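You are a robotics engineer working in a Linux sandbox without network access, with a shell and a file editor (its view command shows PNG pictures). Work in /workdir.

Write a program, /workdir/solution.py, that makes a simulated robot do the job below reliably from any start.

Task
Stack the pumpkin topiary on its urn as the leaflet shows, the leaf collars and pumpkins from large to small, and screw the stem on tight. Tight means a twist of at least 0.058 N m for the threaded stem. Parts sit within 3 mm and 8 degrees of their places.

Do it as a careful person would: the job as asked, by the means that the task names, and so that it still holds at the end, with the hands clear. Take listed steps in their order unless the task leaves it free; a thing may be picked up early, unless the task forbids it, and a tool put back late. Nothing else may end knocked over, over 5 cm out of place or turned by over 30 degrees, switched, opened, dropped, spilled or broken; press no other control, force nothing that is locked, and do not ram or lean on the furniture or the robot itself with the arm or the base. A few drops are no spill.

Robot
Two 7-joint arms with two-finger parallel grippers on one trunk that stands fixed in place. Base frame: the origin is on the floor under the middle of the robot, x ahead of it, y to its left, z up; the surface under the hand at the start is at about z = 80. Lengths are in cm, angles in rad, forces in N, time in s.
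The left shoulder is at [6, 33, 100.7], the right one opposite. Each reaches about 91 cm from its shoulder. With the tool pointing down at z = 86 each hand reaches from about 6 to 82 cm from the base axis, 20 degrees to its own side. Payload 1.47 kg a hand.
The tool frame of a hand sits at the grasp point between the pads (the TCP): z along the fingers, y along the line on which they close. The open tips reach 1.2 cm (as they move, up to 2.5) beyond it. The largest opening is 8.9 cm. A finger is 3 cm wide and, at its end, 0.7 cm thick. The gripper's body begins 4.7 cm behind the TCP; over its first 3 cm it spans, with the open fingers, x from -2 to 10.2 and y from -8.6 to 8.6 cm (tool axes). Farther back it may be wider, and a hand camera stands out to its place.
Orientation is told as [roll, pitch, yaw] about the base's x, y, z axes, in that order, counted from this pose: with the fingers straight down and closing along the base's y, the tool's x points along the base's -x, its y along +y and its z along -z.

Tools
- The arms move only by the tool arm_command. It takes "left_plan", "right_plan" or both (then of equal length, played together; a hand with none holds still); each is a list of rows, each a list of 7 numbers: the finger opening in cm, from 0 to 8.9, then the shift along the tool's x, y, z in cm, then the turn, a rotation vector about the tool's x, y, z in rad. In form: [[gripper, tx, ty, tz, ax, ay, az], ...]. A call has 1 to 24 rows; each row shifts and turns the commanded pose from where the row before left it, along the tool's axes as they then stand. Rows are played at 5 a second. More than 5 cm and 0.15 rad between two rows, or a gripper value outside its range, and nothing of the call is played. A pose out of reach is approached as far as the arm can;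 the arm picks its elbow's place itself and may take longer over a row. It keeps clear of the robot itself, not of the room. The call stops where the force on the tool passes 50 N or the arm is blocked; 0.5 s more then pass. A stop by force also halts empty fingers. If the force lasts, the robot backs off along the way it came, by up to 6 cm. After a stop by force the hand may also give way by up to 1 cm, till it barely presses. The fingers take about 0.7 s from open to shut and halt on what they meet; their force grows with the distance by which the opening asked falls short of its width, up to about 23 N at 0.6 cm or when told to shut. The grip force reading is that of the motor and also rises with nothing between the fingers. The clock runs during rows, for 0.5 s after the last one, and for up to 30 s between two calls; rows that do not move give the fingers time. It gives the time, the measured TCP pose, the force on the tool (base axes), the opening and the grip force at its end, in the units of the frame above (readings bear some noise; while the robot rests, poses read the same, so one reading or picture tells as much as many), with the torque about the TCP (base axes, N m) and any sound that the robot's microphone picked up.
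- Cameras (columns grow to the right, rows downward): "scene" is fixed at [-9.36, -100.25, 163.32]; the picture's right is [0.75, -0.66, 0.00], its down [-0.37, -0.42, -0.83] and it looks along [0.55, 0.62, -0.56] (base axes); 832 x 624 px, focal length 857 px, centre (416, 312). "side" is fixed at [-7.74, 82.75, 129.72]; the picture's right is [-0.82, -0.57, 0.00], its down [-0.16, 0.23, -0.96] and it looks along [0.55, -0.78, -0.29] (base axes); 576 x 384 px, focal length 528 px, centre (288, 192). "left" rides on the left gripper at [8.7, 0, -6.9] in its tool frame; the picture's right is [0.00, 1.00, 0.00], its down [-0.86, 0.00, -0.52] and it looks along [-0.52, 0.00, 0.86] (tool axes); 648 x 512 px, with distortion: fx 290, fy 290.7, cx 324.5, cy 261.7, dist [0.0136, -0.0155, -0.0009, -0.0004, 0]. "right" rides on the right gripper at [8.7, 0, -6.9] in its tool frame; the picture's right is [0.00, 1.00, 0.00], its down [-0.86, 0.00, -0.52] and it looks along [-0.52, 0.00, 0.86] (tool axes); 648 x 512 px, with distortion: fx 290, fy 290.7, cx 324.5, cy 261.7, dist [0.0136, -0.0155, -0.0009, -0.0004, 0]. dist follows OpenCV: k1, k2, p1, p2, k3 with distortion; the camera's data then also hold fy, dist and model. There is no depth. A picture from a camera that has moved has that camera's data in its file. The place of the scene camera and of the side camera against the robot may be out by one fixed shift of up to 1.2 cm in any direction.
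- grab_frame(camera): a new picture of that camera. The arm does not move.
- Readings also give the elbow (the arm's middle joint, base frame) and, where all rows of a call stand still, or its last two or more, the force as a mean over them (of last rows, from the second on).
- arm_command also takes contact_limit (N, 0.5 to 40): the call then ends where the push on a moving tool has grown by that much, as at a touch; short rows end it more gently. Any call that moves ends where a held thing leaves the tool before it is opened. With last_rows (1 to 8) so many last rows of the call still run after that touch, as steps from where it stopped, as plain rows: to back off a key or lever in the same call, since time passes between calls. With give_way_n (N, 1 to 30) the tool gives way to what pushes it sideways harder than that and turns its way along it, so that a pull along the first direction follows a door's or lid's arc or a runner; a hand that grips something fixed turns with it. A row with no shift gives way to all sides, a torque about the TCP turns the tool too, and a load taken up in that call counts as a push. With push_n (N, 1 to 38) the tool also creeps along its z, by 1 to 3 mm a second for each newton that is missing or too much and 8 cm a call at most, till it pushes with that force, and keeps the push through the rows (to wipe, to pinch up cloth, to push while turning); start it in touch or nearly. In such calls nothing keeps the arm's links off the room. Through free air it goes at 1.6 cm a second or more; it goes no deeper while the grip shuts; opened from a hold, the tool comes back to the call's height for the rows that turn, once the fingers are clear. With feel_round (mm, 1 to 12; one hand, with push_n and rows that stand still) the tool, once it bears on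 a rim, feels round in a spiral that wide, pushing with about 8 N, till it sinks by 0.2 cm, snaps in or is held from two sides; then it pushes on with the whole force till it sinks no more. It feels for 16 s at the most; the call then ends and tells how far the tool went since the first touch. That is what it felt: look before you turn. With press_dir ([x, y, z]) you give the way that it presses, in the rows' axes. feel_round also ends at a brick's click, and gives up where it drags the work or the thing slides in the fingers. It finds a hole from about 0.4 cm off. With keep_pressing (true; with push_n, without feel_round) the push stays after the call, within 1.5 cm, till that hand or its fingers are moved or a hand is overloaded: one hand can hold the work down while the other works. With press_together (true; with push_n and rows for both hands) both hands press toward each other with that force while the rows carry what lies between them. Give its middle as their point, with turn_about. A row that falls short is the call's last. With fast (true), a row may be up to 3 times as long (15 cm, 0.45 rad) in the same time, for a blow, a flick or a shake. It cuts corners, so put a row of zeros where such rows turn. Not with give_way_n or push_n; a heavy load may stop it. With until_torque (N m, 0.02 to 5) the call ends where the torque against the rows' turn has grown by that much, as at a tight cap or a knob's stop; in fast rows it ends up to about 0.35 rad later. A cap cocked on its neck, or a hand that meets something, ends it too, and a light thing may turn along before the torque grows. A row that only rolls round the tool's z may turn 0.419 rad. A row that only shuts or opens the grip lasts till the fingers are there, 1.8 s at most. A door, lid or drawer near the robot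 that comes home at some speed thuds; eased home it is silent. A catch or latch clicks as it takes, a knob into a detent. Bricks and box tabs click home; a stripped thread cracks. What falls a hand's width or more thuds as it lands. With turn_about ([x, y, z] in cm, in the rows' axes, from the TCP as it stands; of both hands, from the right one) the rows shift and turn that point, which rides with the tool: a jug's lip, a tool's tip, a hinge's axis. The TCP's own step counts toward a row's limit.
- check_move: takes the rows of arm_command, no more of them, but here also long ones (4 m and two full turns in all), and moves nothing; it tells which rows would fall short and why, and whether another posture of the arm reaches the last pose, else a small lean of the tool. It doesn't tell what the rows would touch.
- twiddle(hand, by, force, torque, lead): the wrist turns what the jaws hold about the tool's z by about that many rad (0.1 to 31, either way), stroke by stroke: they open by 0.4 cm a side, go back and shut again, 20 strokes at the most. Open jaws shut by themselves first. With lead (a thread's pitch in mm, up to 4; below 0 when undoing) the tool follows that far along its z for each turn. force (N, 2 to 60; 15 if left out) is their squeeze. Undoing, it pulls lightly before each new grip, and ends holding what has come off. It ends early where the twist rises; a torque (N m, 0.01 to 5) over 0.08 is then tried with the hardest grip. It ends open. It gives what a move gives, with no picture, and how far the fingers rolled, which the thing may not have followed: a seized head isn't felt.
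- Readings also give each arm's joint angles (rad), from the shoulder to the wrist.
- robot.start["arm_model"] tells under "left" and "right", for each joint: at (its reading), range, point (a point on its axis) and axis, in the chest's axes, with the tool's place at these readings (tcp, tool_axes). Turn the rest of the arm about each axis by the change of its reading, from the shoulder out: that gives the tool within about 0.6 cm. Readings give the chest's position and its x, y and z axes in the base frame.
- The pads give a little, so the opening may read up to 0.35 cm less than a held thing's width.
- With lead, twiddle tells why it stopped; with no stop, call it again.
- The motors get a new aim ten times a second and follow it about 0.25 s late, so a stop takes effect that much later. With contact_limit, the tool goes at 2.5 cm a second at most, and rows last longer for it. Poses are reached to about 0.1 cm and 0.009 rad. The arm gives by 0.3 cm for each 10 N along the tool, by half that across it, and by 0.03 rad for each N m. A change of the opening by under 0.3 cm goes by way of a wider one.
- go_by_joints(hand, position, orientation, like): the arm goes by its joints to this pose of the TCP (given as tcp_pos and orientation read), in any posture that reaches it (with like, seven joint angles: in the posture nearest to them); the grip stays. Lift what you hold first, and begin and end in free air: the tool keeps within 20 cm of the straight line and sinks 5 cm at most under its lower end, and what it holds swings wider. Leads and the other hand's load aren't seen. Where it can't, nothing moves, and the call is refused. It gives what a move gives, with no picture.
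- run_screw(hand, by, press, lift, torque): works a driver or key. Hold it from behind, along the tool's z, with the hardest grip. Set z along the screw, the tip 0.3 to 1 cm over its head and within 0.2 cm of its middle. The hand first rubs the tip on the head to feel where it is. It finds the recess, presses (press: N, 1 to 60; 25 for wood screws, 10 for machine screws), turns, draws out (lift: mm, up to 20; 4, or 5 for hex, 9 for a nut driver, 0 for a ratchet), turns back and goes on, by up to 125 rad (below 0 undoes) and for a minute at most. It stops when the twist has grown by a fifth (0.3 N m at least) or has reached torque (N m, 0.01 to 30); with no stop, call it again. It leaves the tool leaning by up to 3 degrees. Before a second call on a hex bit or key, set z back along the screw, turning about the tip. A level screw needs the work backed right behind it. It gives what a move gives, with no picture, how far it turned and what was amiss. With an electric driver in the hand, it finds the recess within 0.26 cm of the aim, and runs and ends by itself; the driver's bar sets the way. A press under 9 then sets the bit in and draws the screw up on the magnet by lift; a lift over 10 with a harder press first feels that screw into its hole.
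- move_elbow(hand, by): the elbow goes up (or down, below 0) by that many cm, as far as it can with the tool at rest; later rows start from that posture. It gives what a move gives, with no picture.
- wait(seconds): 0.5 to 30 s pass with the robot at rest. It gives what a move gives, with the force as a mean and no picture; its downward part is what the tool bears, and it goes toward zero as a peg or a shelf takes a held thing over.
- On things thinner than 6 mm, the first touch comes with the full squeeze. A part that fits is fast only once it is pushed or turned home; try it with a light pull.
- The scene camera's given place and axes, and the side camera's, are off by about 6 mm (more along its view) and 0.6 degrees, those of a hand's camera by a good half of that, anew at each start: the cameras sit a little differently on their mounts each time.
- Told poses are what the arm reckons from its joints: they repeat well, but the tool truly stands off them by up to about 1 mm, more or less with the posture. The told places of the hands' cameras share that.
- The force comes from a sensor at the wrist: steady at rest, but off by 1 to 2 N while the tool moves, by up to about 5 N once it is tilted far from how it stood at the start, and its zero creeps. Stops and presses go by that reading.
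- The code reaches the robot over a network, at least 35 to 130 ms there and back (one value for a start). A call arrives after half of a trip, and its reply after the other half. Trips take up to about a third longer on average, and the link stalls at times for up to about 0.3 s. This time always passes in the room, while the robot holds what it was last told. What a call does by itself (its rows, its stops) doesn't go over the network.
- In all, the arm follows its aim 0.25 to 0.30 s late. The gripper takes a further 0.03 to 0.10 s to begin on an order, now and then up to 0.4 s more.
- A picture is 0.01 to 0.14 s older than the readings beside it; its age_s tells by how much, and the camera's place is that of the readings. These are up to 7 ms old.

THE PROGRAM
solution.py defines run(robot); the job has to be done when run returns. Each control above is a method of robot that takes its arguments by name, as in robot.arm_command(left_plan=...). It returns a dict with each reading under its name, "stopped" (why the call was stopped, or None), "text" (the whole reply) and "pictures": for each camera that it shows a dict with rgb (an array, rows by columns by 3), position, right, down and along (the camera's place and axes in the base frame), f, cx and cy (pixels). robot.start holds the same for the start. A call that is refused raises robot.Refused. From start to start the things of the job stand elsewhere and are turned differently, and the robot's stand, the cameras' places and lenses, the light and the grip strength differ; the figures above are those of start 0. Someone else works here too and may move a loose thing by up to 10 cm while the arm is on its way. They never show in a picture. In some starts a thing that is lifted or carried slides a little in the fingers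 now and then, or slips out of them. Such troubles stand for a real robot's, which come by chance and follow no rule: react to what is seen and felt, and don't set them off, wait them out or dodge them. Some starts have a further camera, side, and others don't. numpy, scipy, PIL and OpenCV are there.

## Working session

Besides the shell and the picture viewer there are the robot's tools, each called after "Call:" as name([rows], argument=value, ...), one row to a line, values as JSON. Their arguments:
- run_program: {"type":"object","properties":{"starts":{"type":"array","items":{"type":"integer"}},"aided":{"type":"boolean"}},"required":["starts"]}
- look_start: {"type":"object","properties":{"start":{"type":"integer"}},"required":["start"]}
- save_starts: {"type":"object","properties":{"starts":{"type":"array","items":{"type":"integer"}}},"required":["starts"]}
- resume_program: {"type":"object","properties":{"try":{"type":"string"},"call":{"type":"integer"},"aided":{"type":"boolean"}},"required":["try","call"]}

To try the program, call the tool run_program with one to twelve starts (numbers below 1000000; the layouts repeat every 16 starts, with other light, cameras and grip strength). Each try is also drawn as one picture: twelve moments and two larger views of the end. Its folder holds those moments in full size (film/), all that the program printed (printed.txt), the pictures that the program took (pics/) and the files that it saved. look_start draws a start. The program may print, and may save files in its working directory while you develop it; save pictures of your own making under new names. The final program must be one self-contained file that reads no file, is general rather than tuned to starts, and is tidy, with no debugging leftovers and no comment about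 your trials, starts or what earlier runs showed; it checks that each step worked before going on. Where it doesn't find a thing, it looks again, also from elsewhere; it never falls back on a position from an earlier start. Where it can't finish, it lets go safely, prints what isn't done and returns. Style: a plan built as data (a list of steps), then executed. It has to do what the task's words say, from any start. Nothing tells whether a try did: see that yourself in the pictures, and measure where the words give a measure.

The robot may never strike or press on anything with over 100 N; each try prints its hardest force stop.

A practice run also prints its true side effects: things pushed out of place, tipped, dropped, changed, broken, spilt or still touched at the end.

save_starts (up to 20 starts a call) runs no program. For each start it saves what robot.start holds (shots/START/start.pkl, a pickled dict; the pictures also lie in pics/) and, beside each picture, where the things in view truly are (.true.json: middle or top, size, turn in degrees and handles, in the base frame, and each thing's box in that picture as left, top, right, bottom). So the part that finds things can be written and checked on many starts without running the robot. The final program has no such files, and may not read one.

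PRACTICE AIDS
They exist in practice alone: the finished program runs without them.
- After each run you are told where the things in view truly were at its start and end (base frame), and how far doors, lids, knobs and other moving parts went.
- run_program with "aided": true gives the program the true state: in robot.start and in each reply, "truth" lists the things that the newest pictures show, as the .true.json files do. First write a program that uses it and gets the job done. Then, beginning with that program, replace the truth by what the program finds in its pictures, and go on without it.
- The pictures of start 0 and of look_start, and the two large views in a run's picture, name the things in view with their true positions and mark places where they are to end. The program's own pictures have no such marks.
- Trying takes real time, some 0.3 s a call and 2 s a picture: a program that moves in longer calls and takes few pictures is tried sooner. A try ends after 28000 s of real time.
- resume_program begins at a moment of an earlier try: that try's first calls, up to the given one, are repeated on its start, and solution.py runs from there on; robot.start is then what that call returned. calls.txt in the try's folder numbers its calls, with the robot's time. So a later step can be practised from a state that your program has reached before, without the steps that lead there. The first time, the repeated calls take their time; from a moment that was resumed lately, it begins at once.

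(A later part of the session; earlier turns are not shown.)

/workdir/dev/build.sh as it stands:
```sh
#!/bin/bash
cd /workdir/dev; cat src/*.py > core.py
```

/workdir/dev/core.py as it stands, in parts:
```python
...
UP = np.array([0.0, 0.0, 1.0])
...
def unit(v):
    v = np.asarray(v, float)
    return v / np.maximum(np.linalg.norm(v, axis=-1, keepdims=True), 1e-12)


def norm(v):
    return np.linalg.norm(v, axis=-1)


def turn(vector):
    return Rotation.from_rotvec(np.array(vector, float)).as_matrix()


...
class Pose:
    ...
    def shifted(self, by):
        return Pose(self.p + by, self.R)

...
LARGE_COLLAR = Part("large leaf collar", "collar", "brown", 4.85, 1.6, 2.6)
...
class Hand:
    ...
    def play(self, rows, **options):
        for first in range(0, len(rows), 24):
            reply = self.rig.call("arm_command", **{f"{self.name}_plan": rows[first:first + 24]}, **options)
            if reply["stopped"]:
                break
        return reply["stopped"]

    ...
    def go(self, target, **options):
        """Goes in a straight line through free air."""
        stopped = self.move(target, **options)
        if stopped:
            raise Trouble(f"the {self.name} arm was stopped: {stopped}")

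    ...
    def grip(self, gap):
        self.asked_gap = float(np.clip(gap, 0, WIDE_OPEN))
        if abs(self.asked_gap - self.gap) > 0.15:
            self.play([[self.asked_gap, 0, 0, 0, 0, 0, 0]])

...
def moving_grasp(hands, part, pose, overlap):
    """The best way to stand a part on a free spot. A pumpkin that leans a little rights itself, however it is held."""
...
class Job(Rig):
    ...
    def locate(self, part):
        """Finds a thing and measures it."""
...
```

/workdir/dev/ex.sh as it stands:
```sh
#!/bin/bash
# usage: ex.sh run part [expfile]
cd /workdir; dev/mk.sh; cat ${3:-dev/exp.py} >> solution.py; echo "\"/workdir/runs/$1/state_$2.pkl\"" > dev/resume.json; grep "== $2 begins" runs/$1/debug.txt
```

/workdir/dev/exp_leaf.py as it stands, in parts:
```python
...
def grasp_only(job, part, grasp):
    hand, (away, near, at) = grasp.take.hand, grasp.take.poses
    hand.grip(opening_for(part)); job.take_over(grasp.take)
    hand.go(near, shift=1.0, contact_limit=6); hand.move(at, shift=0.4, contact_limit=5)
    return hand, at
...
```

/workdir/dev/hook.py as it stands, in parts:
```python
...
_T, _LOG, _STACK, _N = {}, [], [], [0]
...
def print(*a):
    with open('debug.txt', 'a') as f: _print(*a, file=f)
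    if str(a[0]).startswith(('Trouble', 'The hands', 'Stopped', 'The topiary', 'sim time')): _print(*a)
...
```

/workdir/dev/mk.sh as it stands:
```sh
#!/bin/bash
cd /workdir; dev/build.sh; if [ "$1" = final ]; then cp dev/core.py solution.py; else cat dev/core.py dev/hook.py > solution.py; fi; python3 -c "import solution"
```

View /workdir/dev/v.jpg

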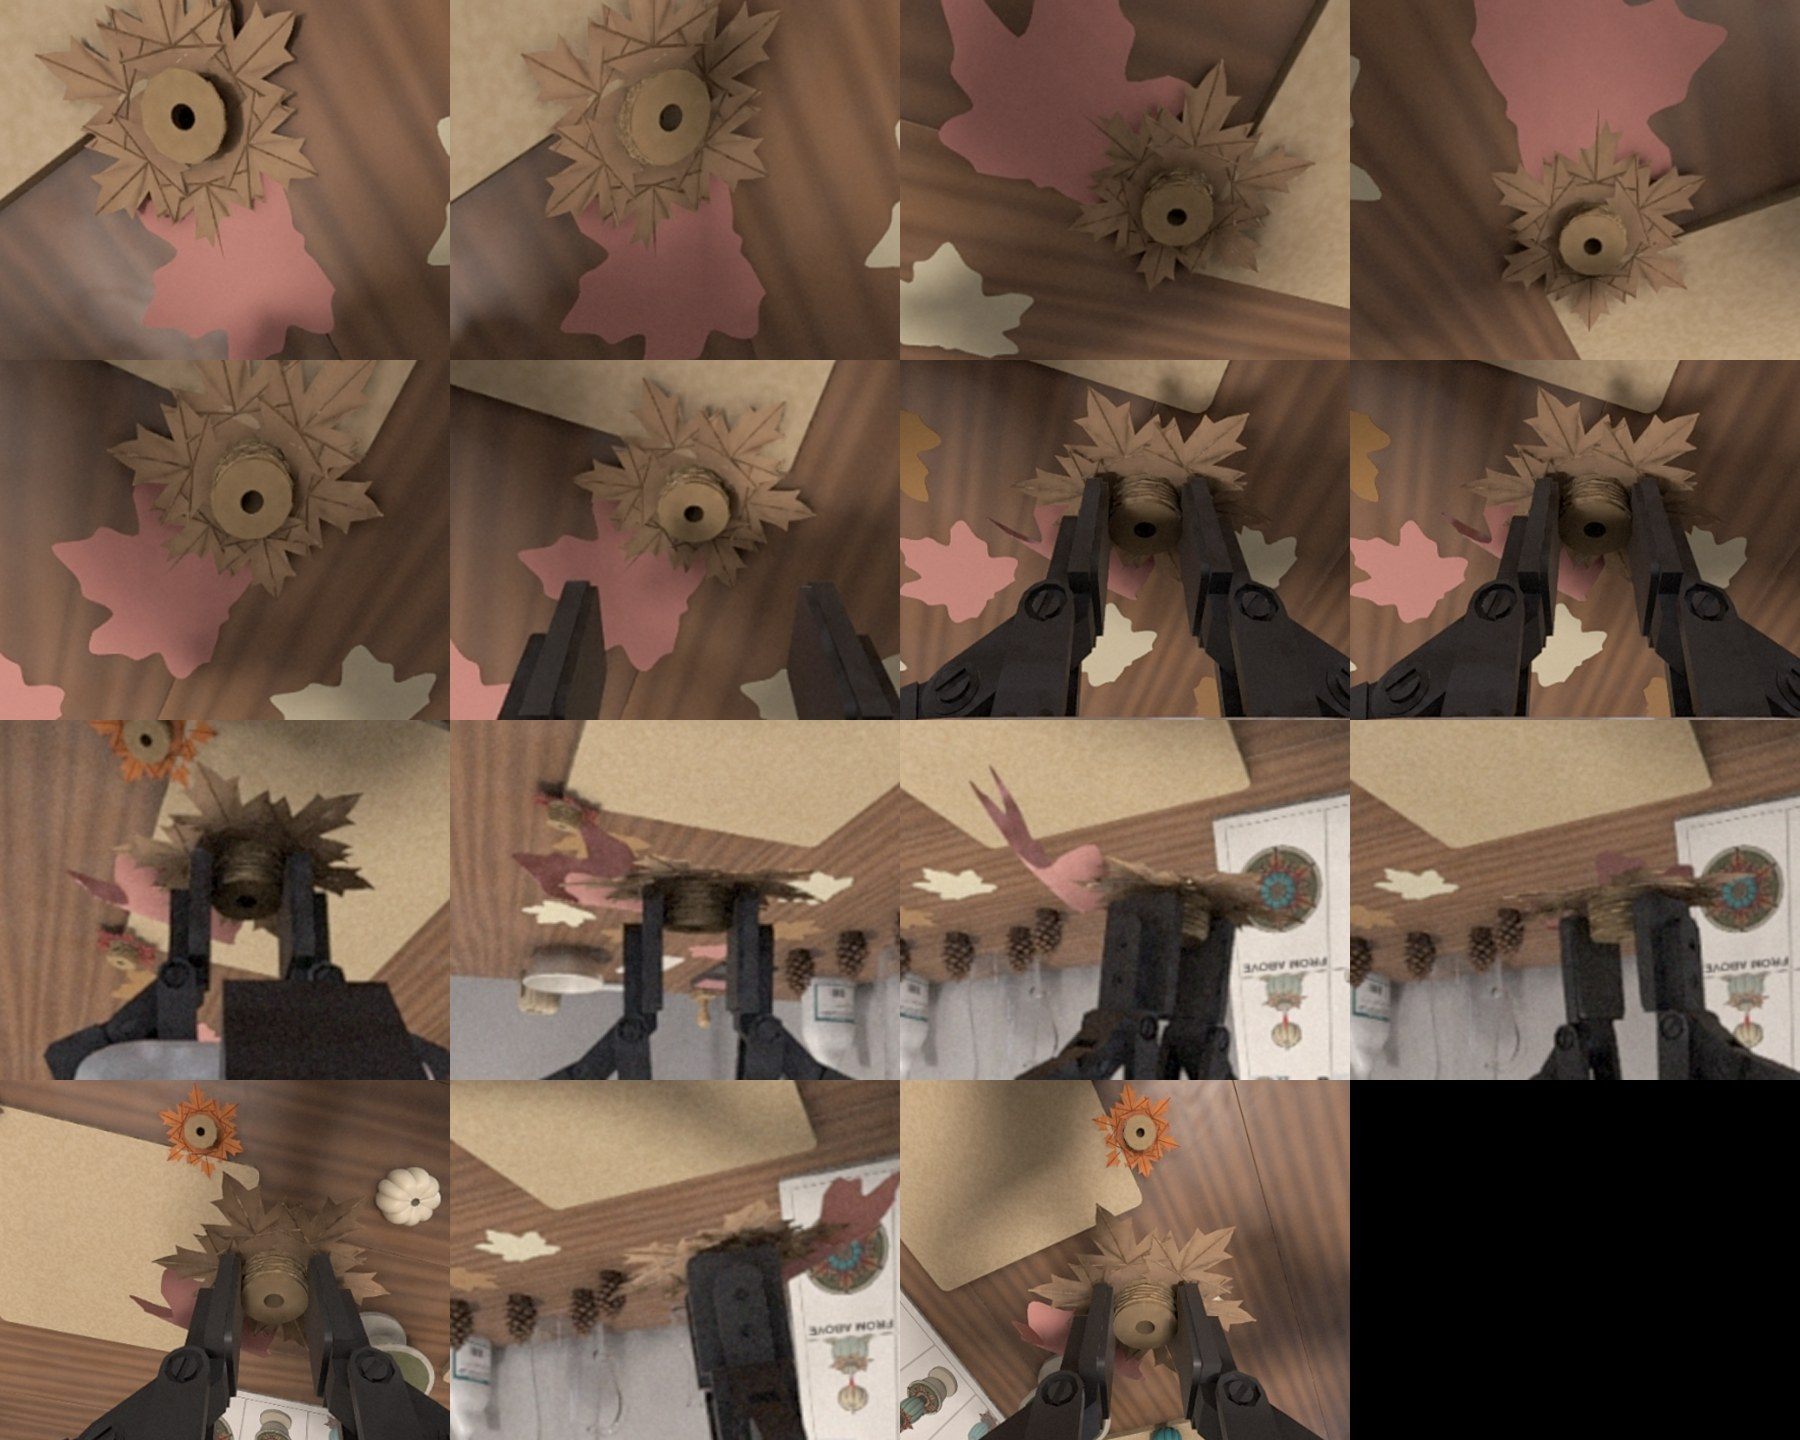

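```bash
cd /workdir && cat >> dev/exp_leaf_head.py <<'E'
def lf(job, near):
    d = job.robot.grab_frame(camera='scene'); L = [t for t in d['truth'] if t['name'].startswith('fabric')]
    return min(L, key=lambda t: norm(np.array(t['centre'][:2]) - near))
def tell(job, tag, near):
    t = lf(job, near); c = _T['cL']; o = np.array(t['own_corners'])
    print('sim time' if tag[0] == '!' else '', tag, 'HOOK' if t['top_z'] > 80.7 else 'free', t['centre'], t['top_z'], 'yaw %.0f' % np.degrees(math.atan2(*(o[0] + o[3] - o[1] - o[2])[1::-1])), o[:, 2], 'collar', c['centre'], c['tilt']); return t
def rotated(pose, point, vec):
    R = turn(vec); return Pose(point + R @ (pose.p - point), R @ pose.R)
E
cp dev/exp_leaf_head.py dev/exp_leaf.py; cat >> dev/exp_leaf.py <<'E'
def experiment(job, spy):
    part = LARGE_COLLAR
    pose = job.locate(part); g = moving_grasp(job.hands.values(), part, pose, 0); near = pose.p[:2] + (0, -6)
    hand, at = grasp_only(job, part, g); hand.grip(0)
    tell(job, 'start', near); low = unit(pose.axis * (1, 1, 0)); print('low', low, 'tool x', at.R[:, 0])
    edge = np.array([*(pose.p + 4.8 * low)[:2], 80.2]); axis = np.cross(UP, low)
    for rnd in range(3):
        for a in (0.1, 0.3, 0.6, 0.9, 1.1):
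            hand.go(rotated(at, edge, a * axis).shifted((0.3 + 0.3 * a) * UP), shift=0.5); tell(job, f'tilt {a}', near)
        p = hand.pose
        for z in (1, 2.5):
            hand.go(p.shifted(z * UP), shift=0.3); t = tell(job, f'up {z}', near)
        if t['top_z'] > 80.7:
            d = hand.pose.R.T @ UP
            hand.play([[0, *(2 * d).tolist(), 0, 0, 0], [0, *(-2 * d).tolist(), 0, 0, 0]] * 4); t = tell(job, 'bob', near)
        hand.go(at.shifted(4 * UP), shift=1); tell(job, 'level', near)
        hand.go(at.shifted(0.1 * UP), shift=0.25); hand.grip(3.2); hand.go(at, shift=0.1); tell(job, 'put', near); hand.grip(0)
E
dev/ex.sh 029_start60 cL dev/exp_leaf.py
```

```text
== cL begins after call 58
```

Call:
resume_program(try="runs/029_start60", call=58, aided=true)

```text
start 60: the program ran to its end; ended at 177 s after 87 calls; force stops 0; side effects: tp collar brown is still touched; picture: runs/038_start60/film.png
truly, at the start (base frame, cm): topiary urn middle [67.5, 1.9, 91.5], turned 79.0 degrees; leaf collar middle [71.2, -40.2, 81.3], turned -81.0 degrees; large topiary pumpkin middle [54.3, 27.8, 83.1], turned -178.0 degrees; leaf collar middle [49.1, -20.6, 81.1], turned -9.0 degrees; middle-sized topiary pumpkin middle [49.8, -2.1, 81.9], turned -38.0 degrees; leaf collar middle [51.6, -39.9, 81.4], turned -55.0 degrees; small topiary pumpkin middle [60.2, 14.3, 82.5], turned -157.0 degrees; threaded stem middle [58.1, -7.1, 81.7], turned 145.0 degrees; topiary pumpkin board middle [61.1, 22.6, 80.4], turned -96.0 degrees; mini pumpkin middle [63.0, 44.5, 83.6], turned -5.0 degrees; wooden crate middle [60.0, 51.0, 85.5], turned 0.0 degrees; tall foam gourd middle [62.0, 51.7, 87.5], turned -76.0 degrees
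truly, at the end (base frame, cm): topiary urn middle [67.5, 1.9, 91.5], turned 79.0 degrees; leaf collar middle [71.1, -40.1, 81.3], turned -83.0 degrees; large topiary pumpkin middle [54.3, 27.8, 83.1], turned -178.0 degrees; leaf collar middle [49.1, -20.6, 81.1], turned -9.0 degrees; middle-sized topiary pumpkin middle [49.8, -2.1, 81.9], turned -38.0 degrees; leaf collar middle [51.7, -39.9, 81.4], turned -55.0 degrees; small topiary pumpkin middle [60.2, 14.3, 82.5], turned -157.0 degrees; threaded stem middle [58.1, -7.1, 81.7], turned 145.0 degrees; fabric maple leaf middle [69.9, -44.7, 80.0], its own corners [[73.2, -47.7, 80.0], [70.3, -40.4, 80.0], [66.0, -41.7, 80.0], [69.1, -49.6, 80.0]], 100% lying open; fabric maple leaf middle [81.7, -48.5, 80.0], its own corners [[83.8, -52.4, 80.0], [83.5, -44.5, 80.0], [79.0, -44.4, 80.0], [79.3, -52.9, 80.0]], 100% lying open; fabric maple leaf middle [56.5, -46.3, 80.0], its own corners [[60.6, -44.9, 80.0], [52.8, -43.9, 80.0], [51.9, -48.3, 80.0], [60.4, -49.4, 80.0]], 100% lying open; topiary collar board middle [62.6, -26.7, 80.4], turned -89.0 degrees; fabric maple leaf middle [63.2, -55.1, 80.0], its own corners [[63.4, -59.5, 80.0], [66.6, -52.2, 80.0], [62.6, -50.1, 80.0], [59.2, -58.0, 80.0]], 100% lying open; fabric maple leaf middle [74.7, -58.7, 80.0], its own corners [[75.2, -63.1, 80.0], [77.9, -55.7, 80.0], [73.8, -53.8, 80.0], [70.8, -61.8, 80.0]], 100% lying open; large pine cone middle [92.5, -43.4, 83.1], turned 0.0 degrees; fabric maple leaf middle [86.5, -61.9, 80.0], its own corners [[83.2, -59.0, 80.0], [86.2, -66.3, 80.0], [90.5, -64.8, 80.0], [87.2, -56.9, 80.0]], 100% lying open
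truly, parts that move: lantern door turns from 0 (shut) to 120 (open) degrees: 0 at the start, 0 to 0 on the way, 0 at the end
sim time 177.1 calls 145 pics 3 cpu 4
```

```bash
cd /workdir && cat runs/038_start60/debug.txt | cut -c1-150
```

```text
  #70 measured cL [ 71.2  -40.12  81.14] tilt 8 fit 1.00 | err [-0.    0.08 -0.16] tilt 10
  moving_grasp right lean 0.0 cost 1.9+1.7 to [ 65.   -24.    84.09] 1.1s
 start free [70.1, -45.3, 80.0] 80.1 yaw -92 [80. 80. 80. 80.] collar [71.3, -40.2, 81.3] 10
low [ 0.32 -0.95  0.  ] tool x [-0.31  0.94  0.14]
 tilt 0.1 free [70.1, -45.2, 80.2] 80.6 yaw -91 [80.  80.2 80.  80. ] collar [71.3, -40.3, 82.1] 16
 tilt 0.3 HOOK [70.0, -45.2, 80.4] 81.1 yaw -90 [80.  80.2 81.1 80. ] collar [71.3, -40.6, 83.0] 28
 tilt 0.6 HOOK [69.8, -45.3, 80.3] 81.0 yaw -88 [80.  80.3 80.3 80. ] collar [71.2, -40.7, 83.0] 29
 tilt 0.9 HOOK [69.7, -45.4, 80.3] 80.9 yaw -87 [80.  80.3 80.2 80. ] collar [71.1, -40.7, 83.0] 29
 tilt 1.1 HOOK [69.7, -45.3, 80.2] 80.8 yaw -87 [80.  80.3 80.1 80. ] collar [71.1, -40.7, 83.0] 30
 up 1 HOOK [69.6, -45.2, 80.9] 82.3 yaw -85 [80.  81.4 81.4 80. ] collar [71.0, -40.7, 84.0] 30
 up 2.5 HOOK [69.5, -45.1, 81.2] 83.2 yaw -84 [80.  82.3 82.3 80. ] collar [70.9, -40.7, 84.5] 30
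 bob HOOK [69.7, -44.9, 81.1] 83.1 yaw -64 [80.  81.8 82.5 80. ] collar [70.8, -40.7, 84.5] 30
 level HOOK [70.6, -44.9, 83.1] 84.3 yaw -59 [83.3 83.  84.  80.2] collar [71.3, -40.2, 85.3] 11
 put free [70.4, -45.1, 80.0] 80.1 yaw -69 [80. 80. 80. 80.] collar [71.2, -40.1, 81.3] 10
 tilt 0.1 HOOK [70.2, -45.2, 80.3] 81.1 yaw -69 [80. 80. 81. 80.] collar [71.2, -40.2, 82.1] 16
 tilt 0.3 HOOK [70.2, -45.2, 80.5] 81.8 yaw -67 [80.  80.2 81.8 80. ] collar [71.3, -40.6, 83.1] 27
 tilt 0.6 HOOK [70.2, -45.1, 80.5] 81.7 yaw -67 [80.  80.2 81.7 80. ] collar [71.2, -40.5, 83.1] 28
 tilt 0.9 HOOK [70.1, -45.1, 80.4] 81.5 yaw -65 [80.  80.2 81.5 80. ] collar [71.1, -40.6, 83.0] 29
 tilt 1.1 HOOK [70.0, -45.1, 80.5] 81.6 yaw -64 [80.  80.2 81.6 80. ] collar [71.0, -40.6, 83.1] 29
 up 1 HOOK [69.8, -44.9, 81.0] 83.1 yaw -62 [80.  80.8 83.1 80. ] collar [71.0, -40.5, 84.1] 29
 up 2.5 HOOK [69.7, -44.9, 81.4] 83.9 yaw -60 [80.  81.7 83.9 80. ] collar [70.8, -40.6, 84.8] 29
 bob HOOK [69.6, -44.7, 82.7] 85.3 yaw -61 [80.7 83.2 85.3 80. ] collar [70.7, -40.5, 86.1] 29
 level HOOK [70.2, -44.8, 82.9] 84.9 yaw -62 [81.4 82.5 84.7 80. ] collar [71.1, -40.0, 85.2] 10
 put free [70.4, -45.3, 80.1] 80.3 yaw -69 [80.  80.  80.1 80.1] collar [71.2, -40.1, 81.2] 10
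 tilt 0.1 HOOK [70.3, -45.2, 80.2] 80.8 yaw -68 [80.  80.  80.6 80. ] collar [71.2, -40.2, 82.0] 16
 tilt 0.3 HOOK [70.5, -45.3, 80.4] 81.2 yaw -69 [80.  80.1 81.2 80. ] collar [71.4, -40.5, 82.9] 28
 tilt 0.6 HOOK [70.4, -45.3, 80.4] 81.2 yaw -68 [80.  80.1 81.2 80. ] collar [71.3, -40.6, 83.0] 28
 tilt 0.9 HOOK [70.4, -45.3, 80.3] 81.0 yaw -68 [80.  80.1 81.  80. ] collar [71.3, -40.6, 82.9] 29
 tilt 1.1 HOOK [70.4, -45.4, 80.3] 81.0 yaw -68 [80.  80.1 81.  80. ] collar [71.3, -40.6, 82.9] 29
 up 1 HOOK [70.2, -45.3, 80.9] 82.1 yaw -67 [80.  80.4 82.1 80. ] collar [71.1, -40.6, 83.9] 29
 up 2.5 HOOK [70.2, -45.2, 81.2] 83.3 yaw -66 [80.  81.  83.3 80. ] collar [71.1, -40.6, 84.6] 29
 bob free [70.0, -44.7, 80.0] 80.1 yaw -69 [80.  80.  80.  80.1] collar [71.1, -40.5, 84.5] 29
 level free [70.0, -44.7, 80.0] 80.1 yaw -69 [80.  80.  80.  80.1] collar [71.2, -40.1, 85.3] 10
 put free [70.0, -44.7, 80.0] 80.1 yaw -69 [80.  80.  80.  80.1] collar [71.2, -40.1, 81.3] 10
sim time 177.1 calls 145 pics 3 cpu 4
```

```bash
cd /workdir && ls dev dev/src && wc -l dev/src/*.py && cat dev/mk.sh dev/ex.sh
```

```text
dev:
__pycache__
aid.py
ba.py
ba_mounts.pkl
build.sh
cache.py
col.pkl
col.py
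col2.pkl
col2.py
collect.py
colplot.py
core.py
crops.py
data.py
e1.pkl
ex.sh
exp.py
exp2.py
exp3.py
exp4.py
exp5.py
exp_drop.py
exp_first.py
exp_head.py
exp_leaf.py
exp_leaf_head.py
exp_stem.py
exp_stem2.py
fing.py
fits.py
gm.py
hole.py
hook.py
kin.py
lib0.py
lobes.pkl
lobes.py
m0.png
m1.jpg
m1.png
m2.png
m3.png
mk.sh
mounts.pkl
off.py
par.json
resume.json
slips.py
src
src_bak1
sum.py
sum2.py
t1.py
t_a.py
t_carry.py
t_check.py
t_fit.py
t_park.py
t_reach.py
t_room.py
t_room2.py
t_survey.py
v.jpg
v.png
v2.jpg

dev/src:
10_geom.py
15_parts.py
20_arm.py
30_space.py
35_view.py
40_hand.py
50_calib.py
55_colour.py
60_survey.py
70_fit.py
75_grip.py
80_job.py
  116 dev/src/10_geom.py
   31 dev/src/15_parts.py
  120 dev/src/20_arm.py
   81 dev/src/30_space.py
   88 dev/src/35_view.py
  260 dev/src/40_hand.py
   51 dev/src/50_calib.py
   58 dev/src/55_colour.py
  100 dev/src/60_survey.py
  211 dev/src/70_fit.py
  147 dev/src/75_grip.py
  372 dev/src/80_job.py
 1635 total
#!/bin/bash
cd /workdir; dev/build.sh; if [ "$1" = final ]; then cp dev/core.py solution.py; else cat dev/core.py dev/hook.py > solution.py; fi; python3 -c "import solution"
#!/bin/bash
# usage: ex.sh run part [expfile]
cd /workdir; dev/mk.sh; cat ${3:-dev/exp.py} >> solution.py; echo "\"/workdir/runs/$1/state_$2.pkl\"" > dev/resume.json; grep "== $2 begins" runs/$1/debug.txt
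```

```bash
cd /workdir && cat dev/src/80_job.py
```

```text
# ---------------------------------------------------------------- the job

SURVEY_Z = 112.0
SURVEY_STOPS = {"right": ((50, -48, 0.3), (62, -40, 0.2), (50, -28, 0.1), (62, -18, 0.0), (50, -8, 0.0)),
                "left": ((50, 22, -0.6), (62, 12, -0.5), (50, 4, -0.3), (68, -2, -0.3))}
FRINGE_STOPS = {"right": ((36, -14, 0.0), (36, -34, 0.2), (36, -54, 0.3), (54, -64, -0.2)),
                "left": ((36, 6, 0.0), (36, 26, -0.4), (54, 38, 0.0), (74, 14, -0.3))}
SEARCHES = ((SURVEY_STOPS, 0), (FRINGE_STOPS, 0), (SURVEY_STOPS, 6), (FRINGE_STOPS, 4))
LEAST_LIKENESS = {"urn": 0.4, "collar": 0.35, "pumpkin": 0.35, "stem": 0.14}
LEAST_FIT = {"urn": 0.3, "collar": 0.6, "pumpkin": 0.4, "stem": 0.58}
THREAD_DEPTH = 0.6
THREAD_STROKES = 36
SEATING_TWIST = 0.1
FIRM_TWIST = 0.14
ATTEMPTS = 10


class Job(Rig):
    """The steps of the plan."""

    def __init__(self, robot):
        super().__init__(robot)
        self.stacked, self.missed = [], None

    @property
    def loose(self):
        return [part for part in (URN, *STACK) if part not in self.stacked and all(hand.part != part for hand in self.hands.values())]

    @property
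    def free_hands(self):
        return [hand for hand in self.hands.values() if hand.part is None]

    def take_over(self, route):
        """Clears the other arm away and goes to the beginning of a route."""
        route.hand.other.park()
        route.hand.enter(route)

    def views_along(self, hand, stops, spread):
        """Pictures from high above the stops, each (x, y, yaw), scattered by this spread."""
        hand.other.park()
        hand.grip(WIDE_OPEN)
        views = []
        for stop in stops:
            x, y, yaw = stop + self.random.uniform(-1, 1, 3) * (spread, spread, spread / 15)
            turns = np.array([0, -0.3, 0.3, -0.6, 0.6])
            ways = [[Pose(np.array([x, y, SURVEY_Z]), tool_axes(yaw + by, 0))] for by in turns]
            route = hand.best_way(ways, WIDE_OPEN, 2 * np.abs(turns))
            if route:
                hand.enter(route)
                views.append(hand.look())
        return views

    def calibrate(self, hand, views):
        """Learns where the hand's camera sits and how it shows colours. Gives the views with that applied."""
        for attempt in range(4):
            hand.mount = find_mount(views) or find_mount(views[-2:])
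            hand.board_tone = find_board_tone(views)
            if hand.mount and hand.board_tone is not None:
                return [View(view.picture, hand.mount, hand.board_tone) for view in views]
            views = views + self.views_along(hand, [(56, -8 + 10 * hand.side, -0.4 * hand.side)] * 2, 6)
        raise Trouble(f"the {hand.name} camera could not be calibrated")

    def overview(self, stops, spread):
        views = []
        for hand in self.free_hands:
            taken = self.views_along(hand, stops[hand.name], spread)
            views += taken if hand.mount else self.calibrate(hand, taken)
        return views

    def notice(self, views, parts):
        """Notes where these things show in the views, if not where they were thought to be. Gives those that show."""
        seen = []
        for part, ((score, place), *_) in spot(views, parts, 1).items():
            if score > LEAST_LIKENESS[part.kind]:
                seen.append(part)
                if part not in self.space.poses or norm((self.space.poses[part].p - place)[:2]) > 1.5:
                    self.space.poses[part] = Pose(place, np.eye(3))
        return seen

    def survey(self):
        """Finds the urn, the parts and whatever is in the way."""
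        views = []
        for stops, spread in SEARCHES:
            views += self.overview(stops, spread)
            missing = set(self.loose) - set(self.notice(views, self.loose))
            if not missing:
                self.space.set_room(*map_room(views, {part: pose.p for part, pose in self.space.poses.items()}))
                return
        raise Trouble("not found: " + ", ".join(sorted(part.name for part in missing)))

    def close_views(self, part, place):
        """Three pictures of a place from close by, or none if no hand gets there."""
        route = cheapest(looking_route(hand, part, place) for hand in self.free_hands)
        if route is None:
            return []
        hand = route.hand
        hand.grip(WIDE_OPEN)
        self.take_over(route)
        views = [hand.look()]
        for pose in route.poses[1:]:
            hand.go(pose, contact_limit=15)
            views.append(hand.look())
        return views

    def inspect(self, part, place):
        """Measures a thing at a place, or near by if it shows there. Gives its pose or None."""
        for _ in range(2):
            views = self.close_views(part, place)
            if not views:
                break
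            pose, fit = measure(views, part, place)
            if fit > LEAST_FIT[part.kind] and (part is URN or self.has_room(part, pose.p)):
                if norm((pose.p - place)[:2]) < 2.5:
                    return pose
                place = pose.p
            else:
                score, place = spot(views, [part], 1)[part][0]
                if score < LEAST_LIKENESS[part.kind] or not self.has_room(part, place):
                    break
            self.space.poses[part] = Pose(place, np.eye(3))
        return None

    def has_room(self, part, place):
        """Whether a part could be at this place, and not some other thing that is known."""
        return self.space.gaps(place[None], 0.0, (part,), floor=False)[0] > 0.3

    def likely_places(self, part):
        """Where a thing was last seen, and then the places that look like it in a search all over."""
        if part in self.space.poses:
            yield self.space.poses[part].p
        for stops, spread in SEARCHES:
            views = self.overview(stops, spread)
            if stops is SURVEY_STOPS:
                self.notice(views, self.loose)
            for score, place in spot(views, [part])[part]:
                if score > 0.6 * LEAST_LIKENESS[part.kind] and self.has_room(part, place):
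                    yield place

    def locate(self, part):
        """Finds a thing and measures it."""
        for place in self.likely_places(part):
            pose = self.inspect(part, place)
            if pose:
                self.set_pose(part, pose)
                return pose
        raise DeadEnd(f"the {part.name} was not found")

    def set_pose(self, part, pose):
        self.space.poses[part] = pose
        if part is URN:
            self.space.poses.update({other: seat_of(other, pose) for other in self.stacked})

    def take(self, part, grasp):
        hand, (away, near, at) = grasp.take.hand, grasp.take.poses
        hand.grip(opening_for(part))
        self.take_over(grasp.take)
        if not shows_at([hand.look()], part, self.space.poses[part]) and self.missed is not part:
            self.missed = part
            raise Trouble(f"the {part.name} is no longer there")
        self.missed = None
        hand.go(near, shift=1.0, contact_limit=6)
        if hand.move(at, shift=0.4, contact_limit=5) and norm(hand.pose.p - at.p) > 0.35:
            raise Trouble(f"the fingers met something at the {part.name}")
        hand.grip(0)
        hand.part, hand.held = part, hand.pose.inverse() @ grasp.pose
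        hand.held.p[1] = (at.inverse() @ grasp.pose).p[1]
        hand.check_grip()
        del self.space.poses[part]
        hand.go(at.shifted(1.6 * UP), shift=0.12)  # slowly, so that a fabric leaf under the part stays behind
        hand.go(away, shift=2.0)
        hand.check_grip()

    def let_go(self, hand, back):
        self.space.poses[hand.part] = hand.pose @ hand.held
        hand.grip(opening_for(hand.part) - 0.6)
        hand.part = None
        hand.go(hand.pose.backed(back), shift=2.0)

    def set_down(self, route):
        hand, at = route.hand, route.poses[-1]
        self.take_over(route)
        hand.check_grip()
        if not hand.move(at.shifted(0.7 * UP), shift=1.0, contact_limit=5):
            hand.move(at.shifted(-0.5 * UP), shift=0.15, contact_limit=3)
        self.let_go(hand, BACK_OFF)

    def approach_rod(self, hand, lean):
        """Brings the held part next to the rod and makes sure that the urn is where it was. Gives the tool's axes."""
        for _ in range(2):
            route = rod_route(hand, hand.part, lean)
            if route is None:
                raise Trouble(f"the {hand.name} arm can't bring the {hand.part.name} to the rod")
            self.take_over(route)
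            hand.check_grip()
            if shows_at([hand.look()], URN, self.space.poses[URN]):
                return route.poses[1].R
            self.locate(URN)
        raise Trouble("the urn does not show where it was measured")

    def thread(self, hand, axes):
        """Lowers the held part onto the tip of the rod, feeling for the hole if it stops on the tip."""
        part, urn = hand.part, self.space.poses[URN]
        entered = over_rod(part, urn, -0.2 if part is STEM else -1.0).p[2]

        def tool_for(gap):
            return Pose(over_rod(part, urn, gap).p - axes @ hand.held.p, axes)
        hand.go(tool_for(2.2))
        if not hand.move(tool_for(0.7), shift=0.5, contact_limit=4):
            hand.move(tool_for(-1.5), shift=0.2, contact_limit=3)
        if hand.holds and height_held(hand) > entered:
            touched = hand.pose
            hand.play([[0] * 7] * 3, push_n=3, feel_round=5, press_dir=(axes.T @ -UP).tolist())
            if hand.pose.p[2] > touched.p[2] - 0.15:
                hand.move(touched, shift=0.2)
        hand.check_grip()
        if height_held(hand) > entered + 0.25:
            raise Trouble(f"the {part.name} did not go onto the rod")

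    def slide_down(self, hand):
        """Takes the held part down the rod until it rests on what is below."""
        seat = seat_of(hand.part, self.space.poses[URN]).p[2]
        for above, shift, limit in ((0.8, 1.0, 8), (-0.6, 0.3, 4)):
            if hand.holds and height_held(hand) > seat + above:
                hand.move(hand.pose.shifted((seat + above - height_held(hand)) * UP), shift=shift, contact_limit=limit)
        self.let_go(hand, BACK_OFF)

    def screw_on(self, hand):
        """Turns the stem a flat at a time, swinging the tool round the rod. Once the wrist feels it seat, or the thread
        is used up, it is turned harder, with the urn pressed to the table so that it doesn't roll along."""
        start, strokes = hand.pose, 0
        stopped, stops, firm_stops = False, 0, 0
        while firm_stops < 2 and stops < 6:
            rest = STROKE + turn_vector(hand.pose.R @ start.R.T)[2]
            if rest < 0.2:
                rest, strokes = STROKE, strokes + 1
                if strokes > 1.5 * THREAD_STROKES:
                    self.let_go(hand, 4)
                    raise DeadEnd("the stem does not get tight")
                hand.go(start.shifted(-min(strokes / THREAD_STROKES, 1) * THREAD_DEPTH * UP))
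            hand.grip(0)
            hand.check_grip()
            firm = stopped or strokes >= THREAD_STROKES
            stopped = bool(hand.swing(rest, FIRM_TWIST, press=5) if firm else hand.swing(rest, SEATING_TWIST))
            hand.grip(STEM.grip_width + 1.2)
            stops, firm_stops = stops + stopped, firm_stops + (stopped and firm)
        self.let_go(hand, 4)
        if strokes < THREAD_STROKES / 2:
            raise DeadEnd("the stem jams before it is home")

    def sits(self, part):
        """Looks at the topiary from above: measures the urn anew, and tells whether the part is in its place."""
        urn = self.space.poses[URN]
        views = self.close_views(URN, urn.p)
        if not views:
            raise Trouble("no hand can look at the urn")
        pose, fit = measure(views, URN, urn.p)
        if fit > LEAST_FIT["urn"] and norm(pose.p - urn.p) > 0.15:
            urn = pose
        if shows_at(views, part, seat_of(part, urn)):
            self.stacked.append(part)
        self.set_pose(URN, urn)
        return part in self.stacked

    def recover(self):
        """After trouble: frees the hands, and stands what they still hold on the table."""
        for hand in self.hands.values():
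            if hand.part and not hand.holds:
                self.space.poses.setdefault(hand.part, Pose(np.array([*hand.pose.p[:2], TABLE_Z + 2]), np.eye(3)))
                hand.part = None
            if hand.part:
                urn = self.space.poses[URN]
                at_rod = norm(((hand.pose @ hand.held).p - urn.p)[:2]) < 2
                rise = over_rod(hand.part, urn, 2).p[2] - height_held(hand) if at_rod else 2
                hand.move(hand.pose.shifted(rise * UP), shift=1.0, contact_limit=10)
                route = setting_route(hand, hand.part, -math.atan2(hand.held.axis[0], -hand.held.axis[2]))
                if route is None:
                    raise Trouble(f"no free spot for the {hand.part.name}")
                self.set_down(route)
            else:
                hand.grip(max(hand.gap + 1.5, hand.asked_gap))
                if hand.clearance(hand.q[None])[0] < 2:
                    hand.move(hand.pose.backed(4), shift=1.0, contact_limit=10)

    def stand_aside(self, part, pose, overlap=0.0):
        """Stands a part upright on a free spot. Tells whether there was a way to do that."""
        grasp = moving_grasp(self.hands.values(), part, pose, overlap)
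        if grasp:
            self.take(part, grasp)
            self.set_down(grasp.put)
        return bool(grasp)

    def neighbours(self, part):
        """The loose parts close to this one, the nearest first."""
        poses = self.space.poses
        gaps = {other: norm(poses[other].p - poses[part].p) - other.radius - part.radius
                for other in self.loose if other in poses and other not in (URN, part)}
        return sorted((other for other in gaps if gaps[other] < 3), key=gaps.get)

    def pick_up(self, part):
        """Takes a part so that it can go on the rod. One that lies badly for that is first stood on a free spot. If it is
        hemmed in, a neighbour is moved away, or at last the fingers edge their way in."""
        for _ in range(5):
            pose = self.locate(part)
            grasp = threading_grasp(self.hands.values(), part, pose)
            if grasp:
                self.take(part, grasp)
                return grasp
            if not (self.stand_aside(part, pose)
                    or any(self.stand_aside(other, self.locate(other)) for other in self.neighbours(part))
                    or any(self.stand_aside(part, pose, overlap) for overlap in (0.4, 0.8, 1.4))):
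                break
        raise Trouble(f"there is no good way to take the {part.name}")

    def fit_on(self, part, fasten):
        """Puts a part on the rod and fastens it there, until the pictures show it in its place."""
        may_sit = False
        for _ in range(ATTEMPTS):
            try:
                self.recover()
                if may_sit and self.sits(part):
                    return
                may_sit = False
                grasp = self.pick_up(part)
                hand = grasp.take.hand
                axes = self.approach_rod(hand, grasp.lean)
                may_sit = part is not STEM
                self.thread(hand, axes)
                fasten(self, hand)
                may_sit = True
            except DeadEnd:
                raise
            except Trouble as trouble:
                print(f"Trouble with the {part.name}: {trouble}")
                may_sit = may_sit and not any(hand.holds for hand in self.hands.values())
        raise Trouble(f"the {part.name} could not be fitted")

    def withdraw(self):
        self.recover()
        for hand in self.hands.values():
            hand.park()

    def give_up(self):
        """Puts down what the hands hold and takes them away, as far as that can be done."""
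        try:
            self.withdraw()
        except Trouble as trouble:
            print(f"The hands could not be taken away: {trouble}")


def height_held(hand):
    return (hand.pose @ hand.held).p[2]


PLAN = [
    ("find the things", Job.survey),
    ("measure the urn", Job.locate, URN),
    *((f"stack the {part.name}", Job.fit_on, part, Job.slide_down) for part in STACK[:-1]),
    ("screw the stem on tight", Job.fit_on, STEM, Job.screw_on),
    ("take the hands away", Job.withdraw),
]


def run(robot):
    job = Job(robot)
    for number, (_, step, *arguments) in enumerate(PLAN):
        try:
            step(job, *arguments)
        except Exception as trouble:
            print(f"Stopped: {trouble}. Not done: " + "; ".join(title for title, *_ in PLAN[number:]))
            job.give_up()
            return
    print("The topiary is stacked and its stem is tight.")
```

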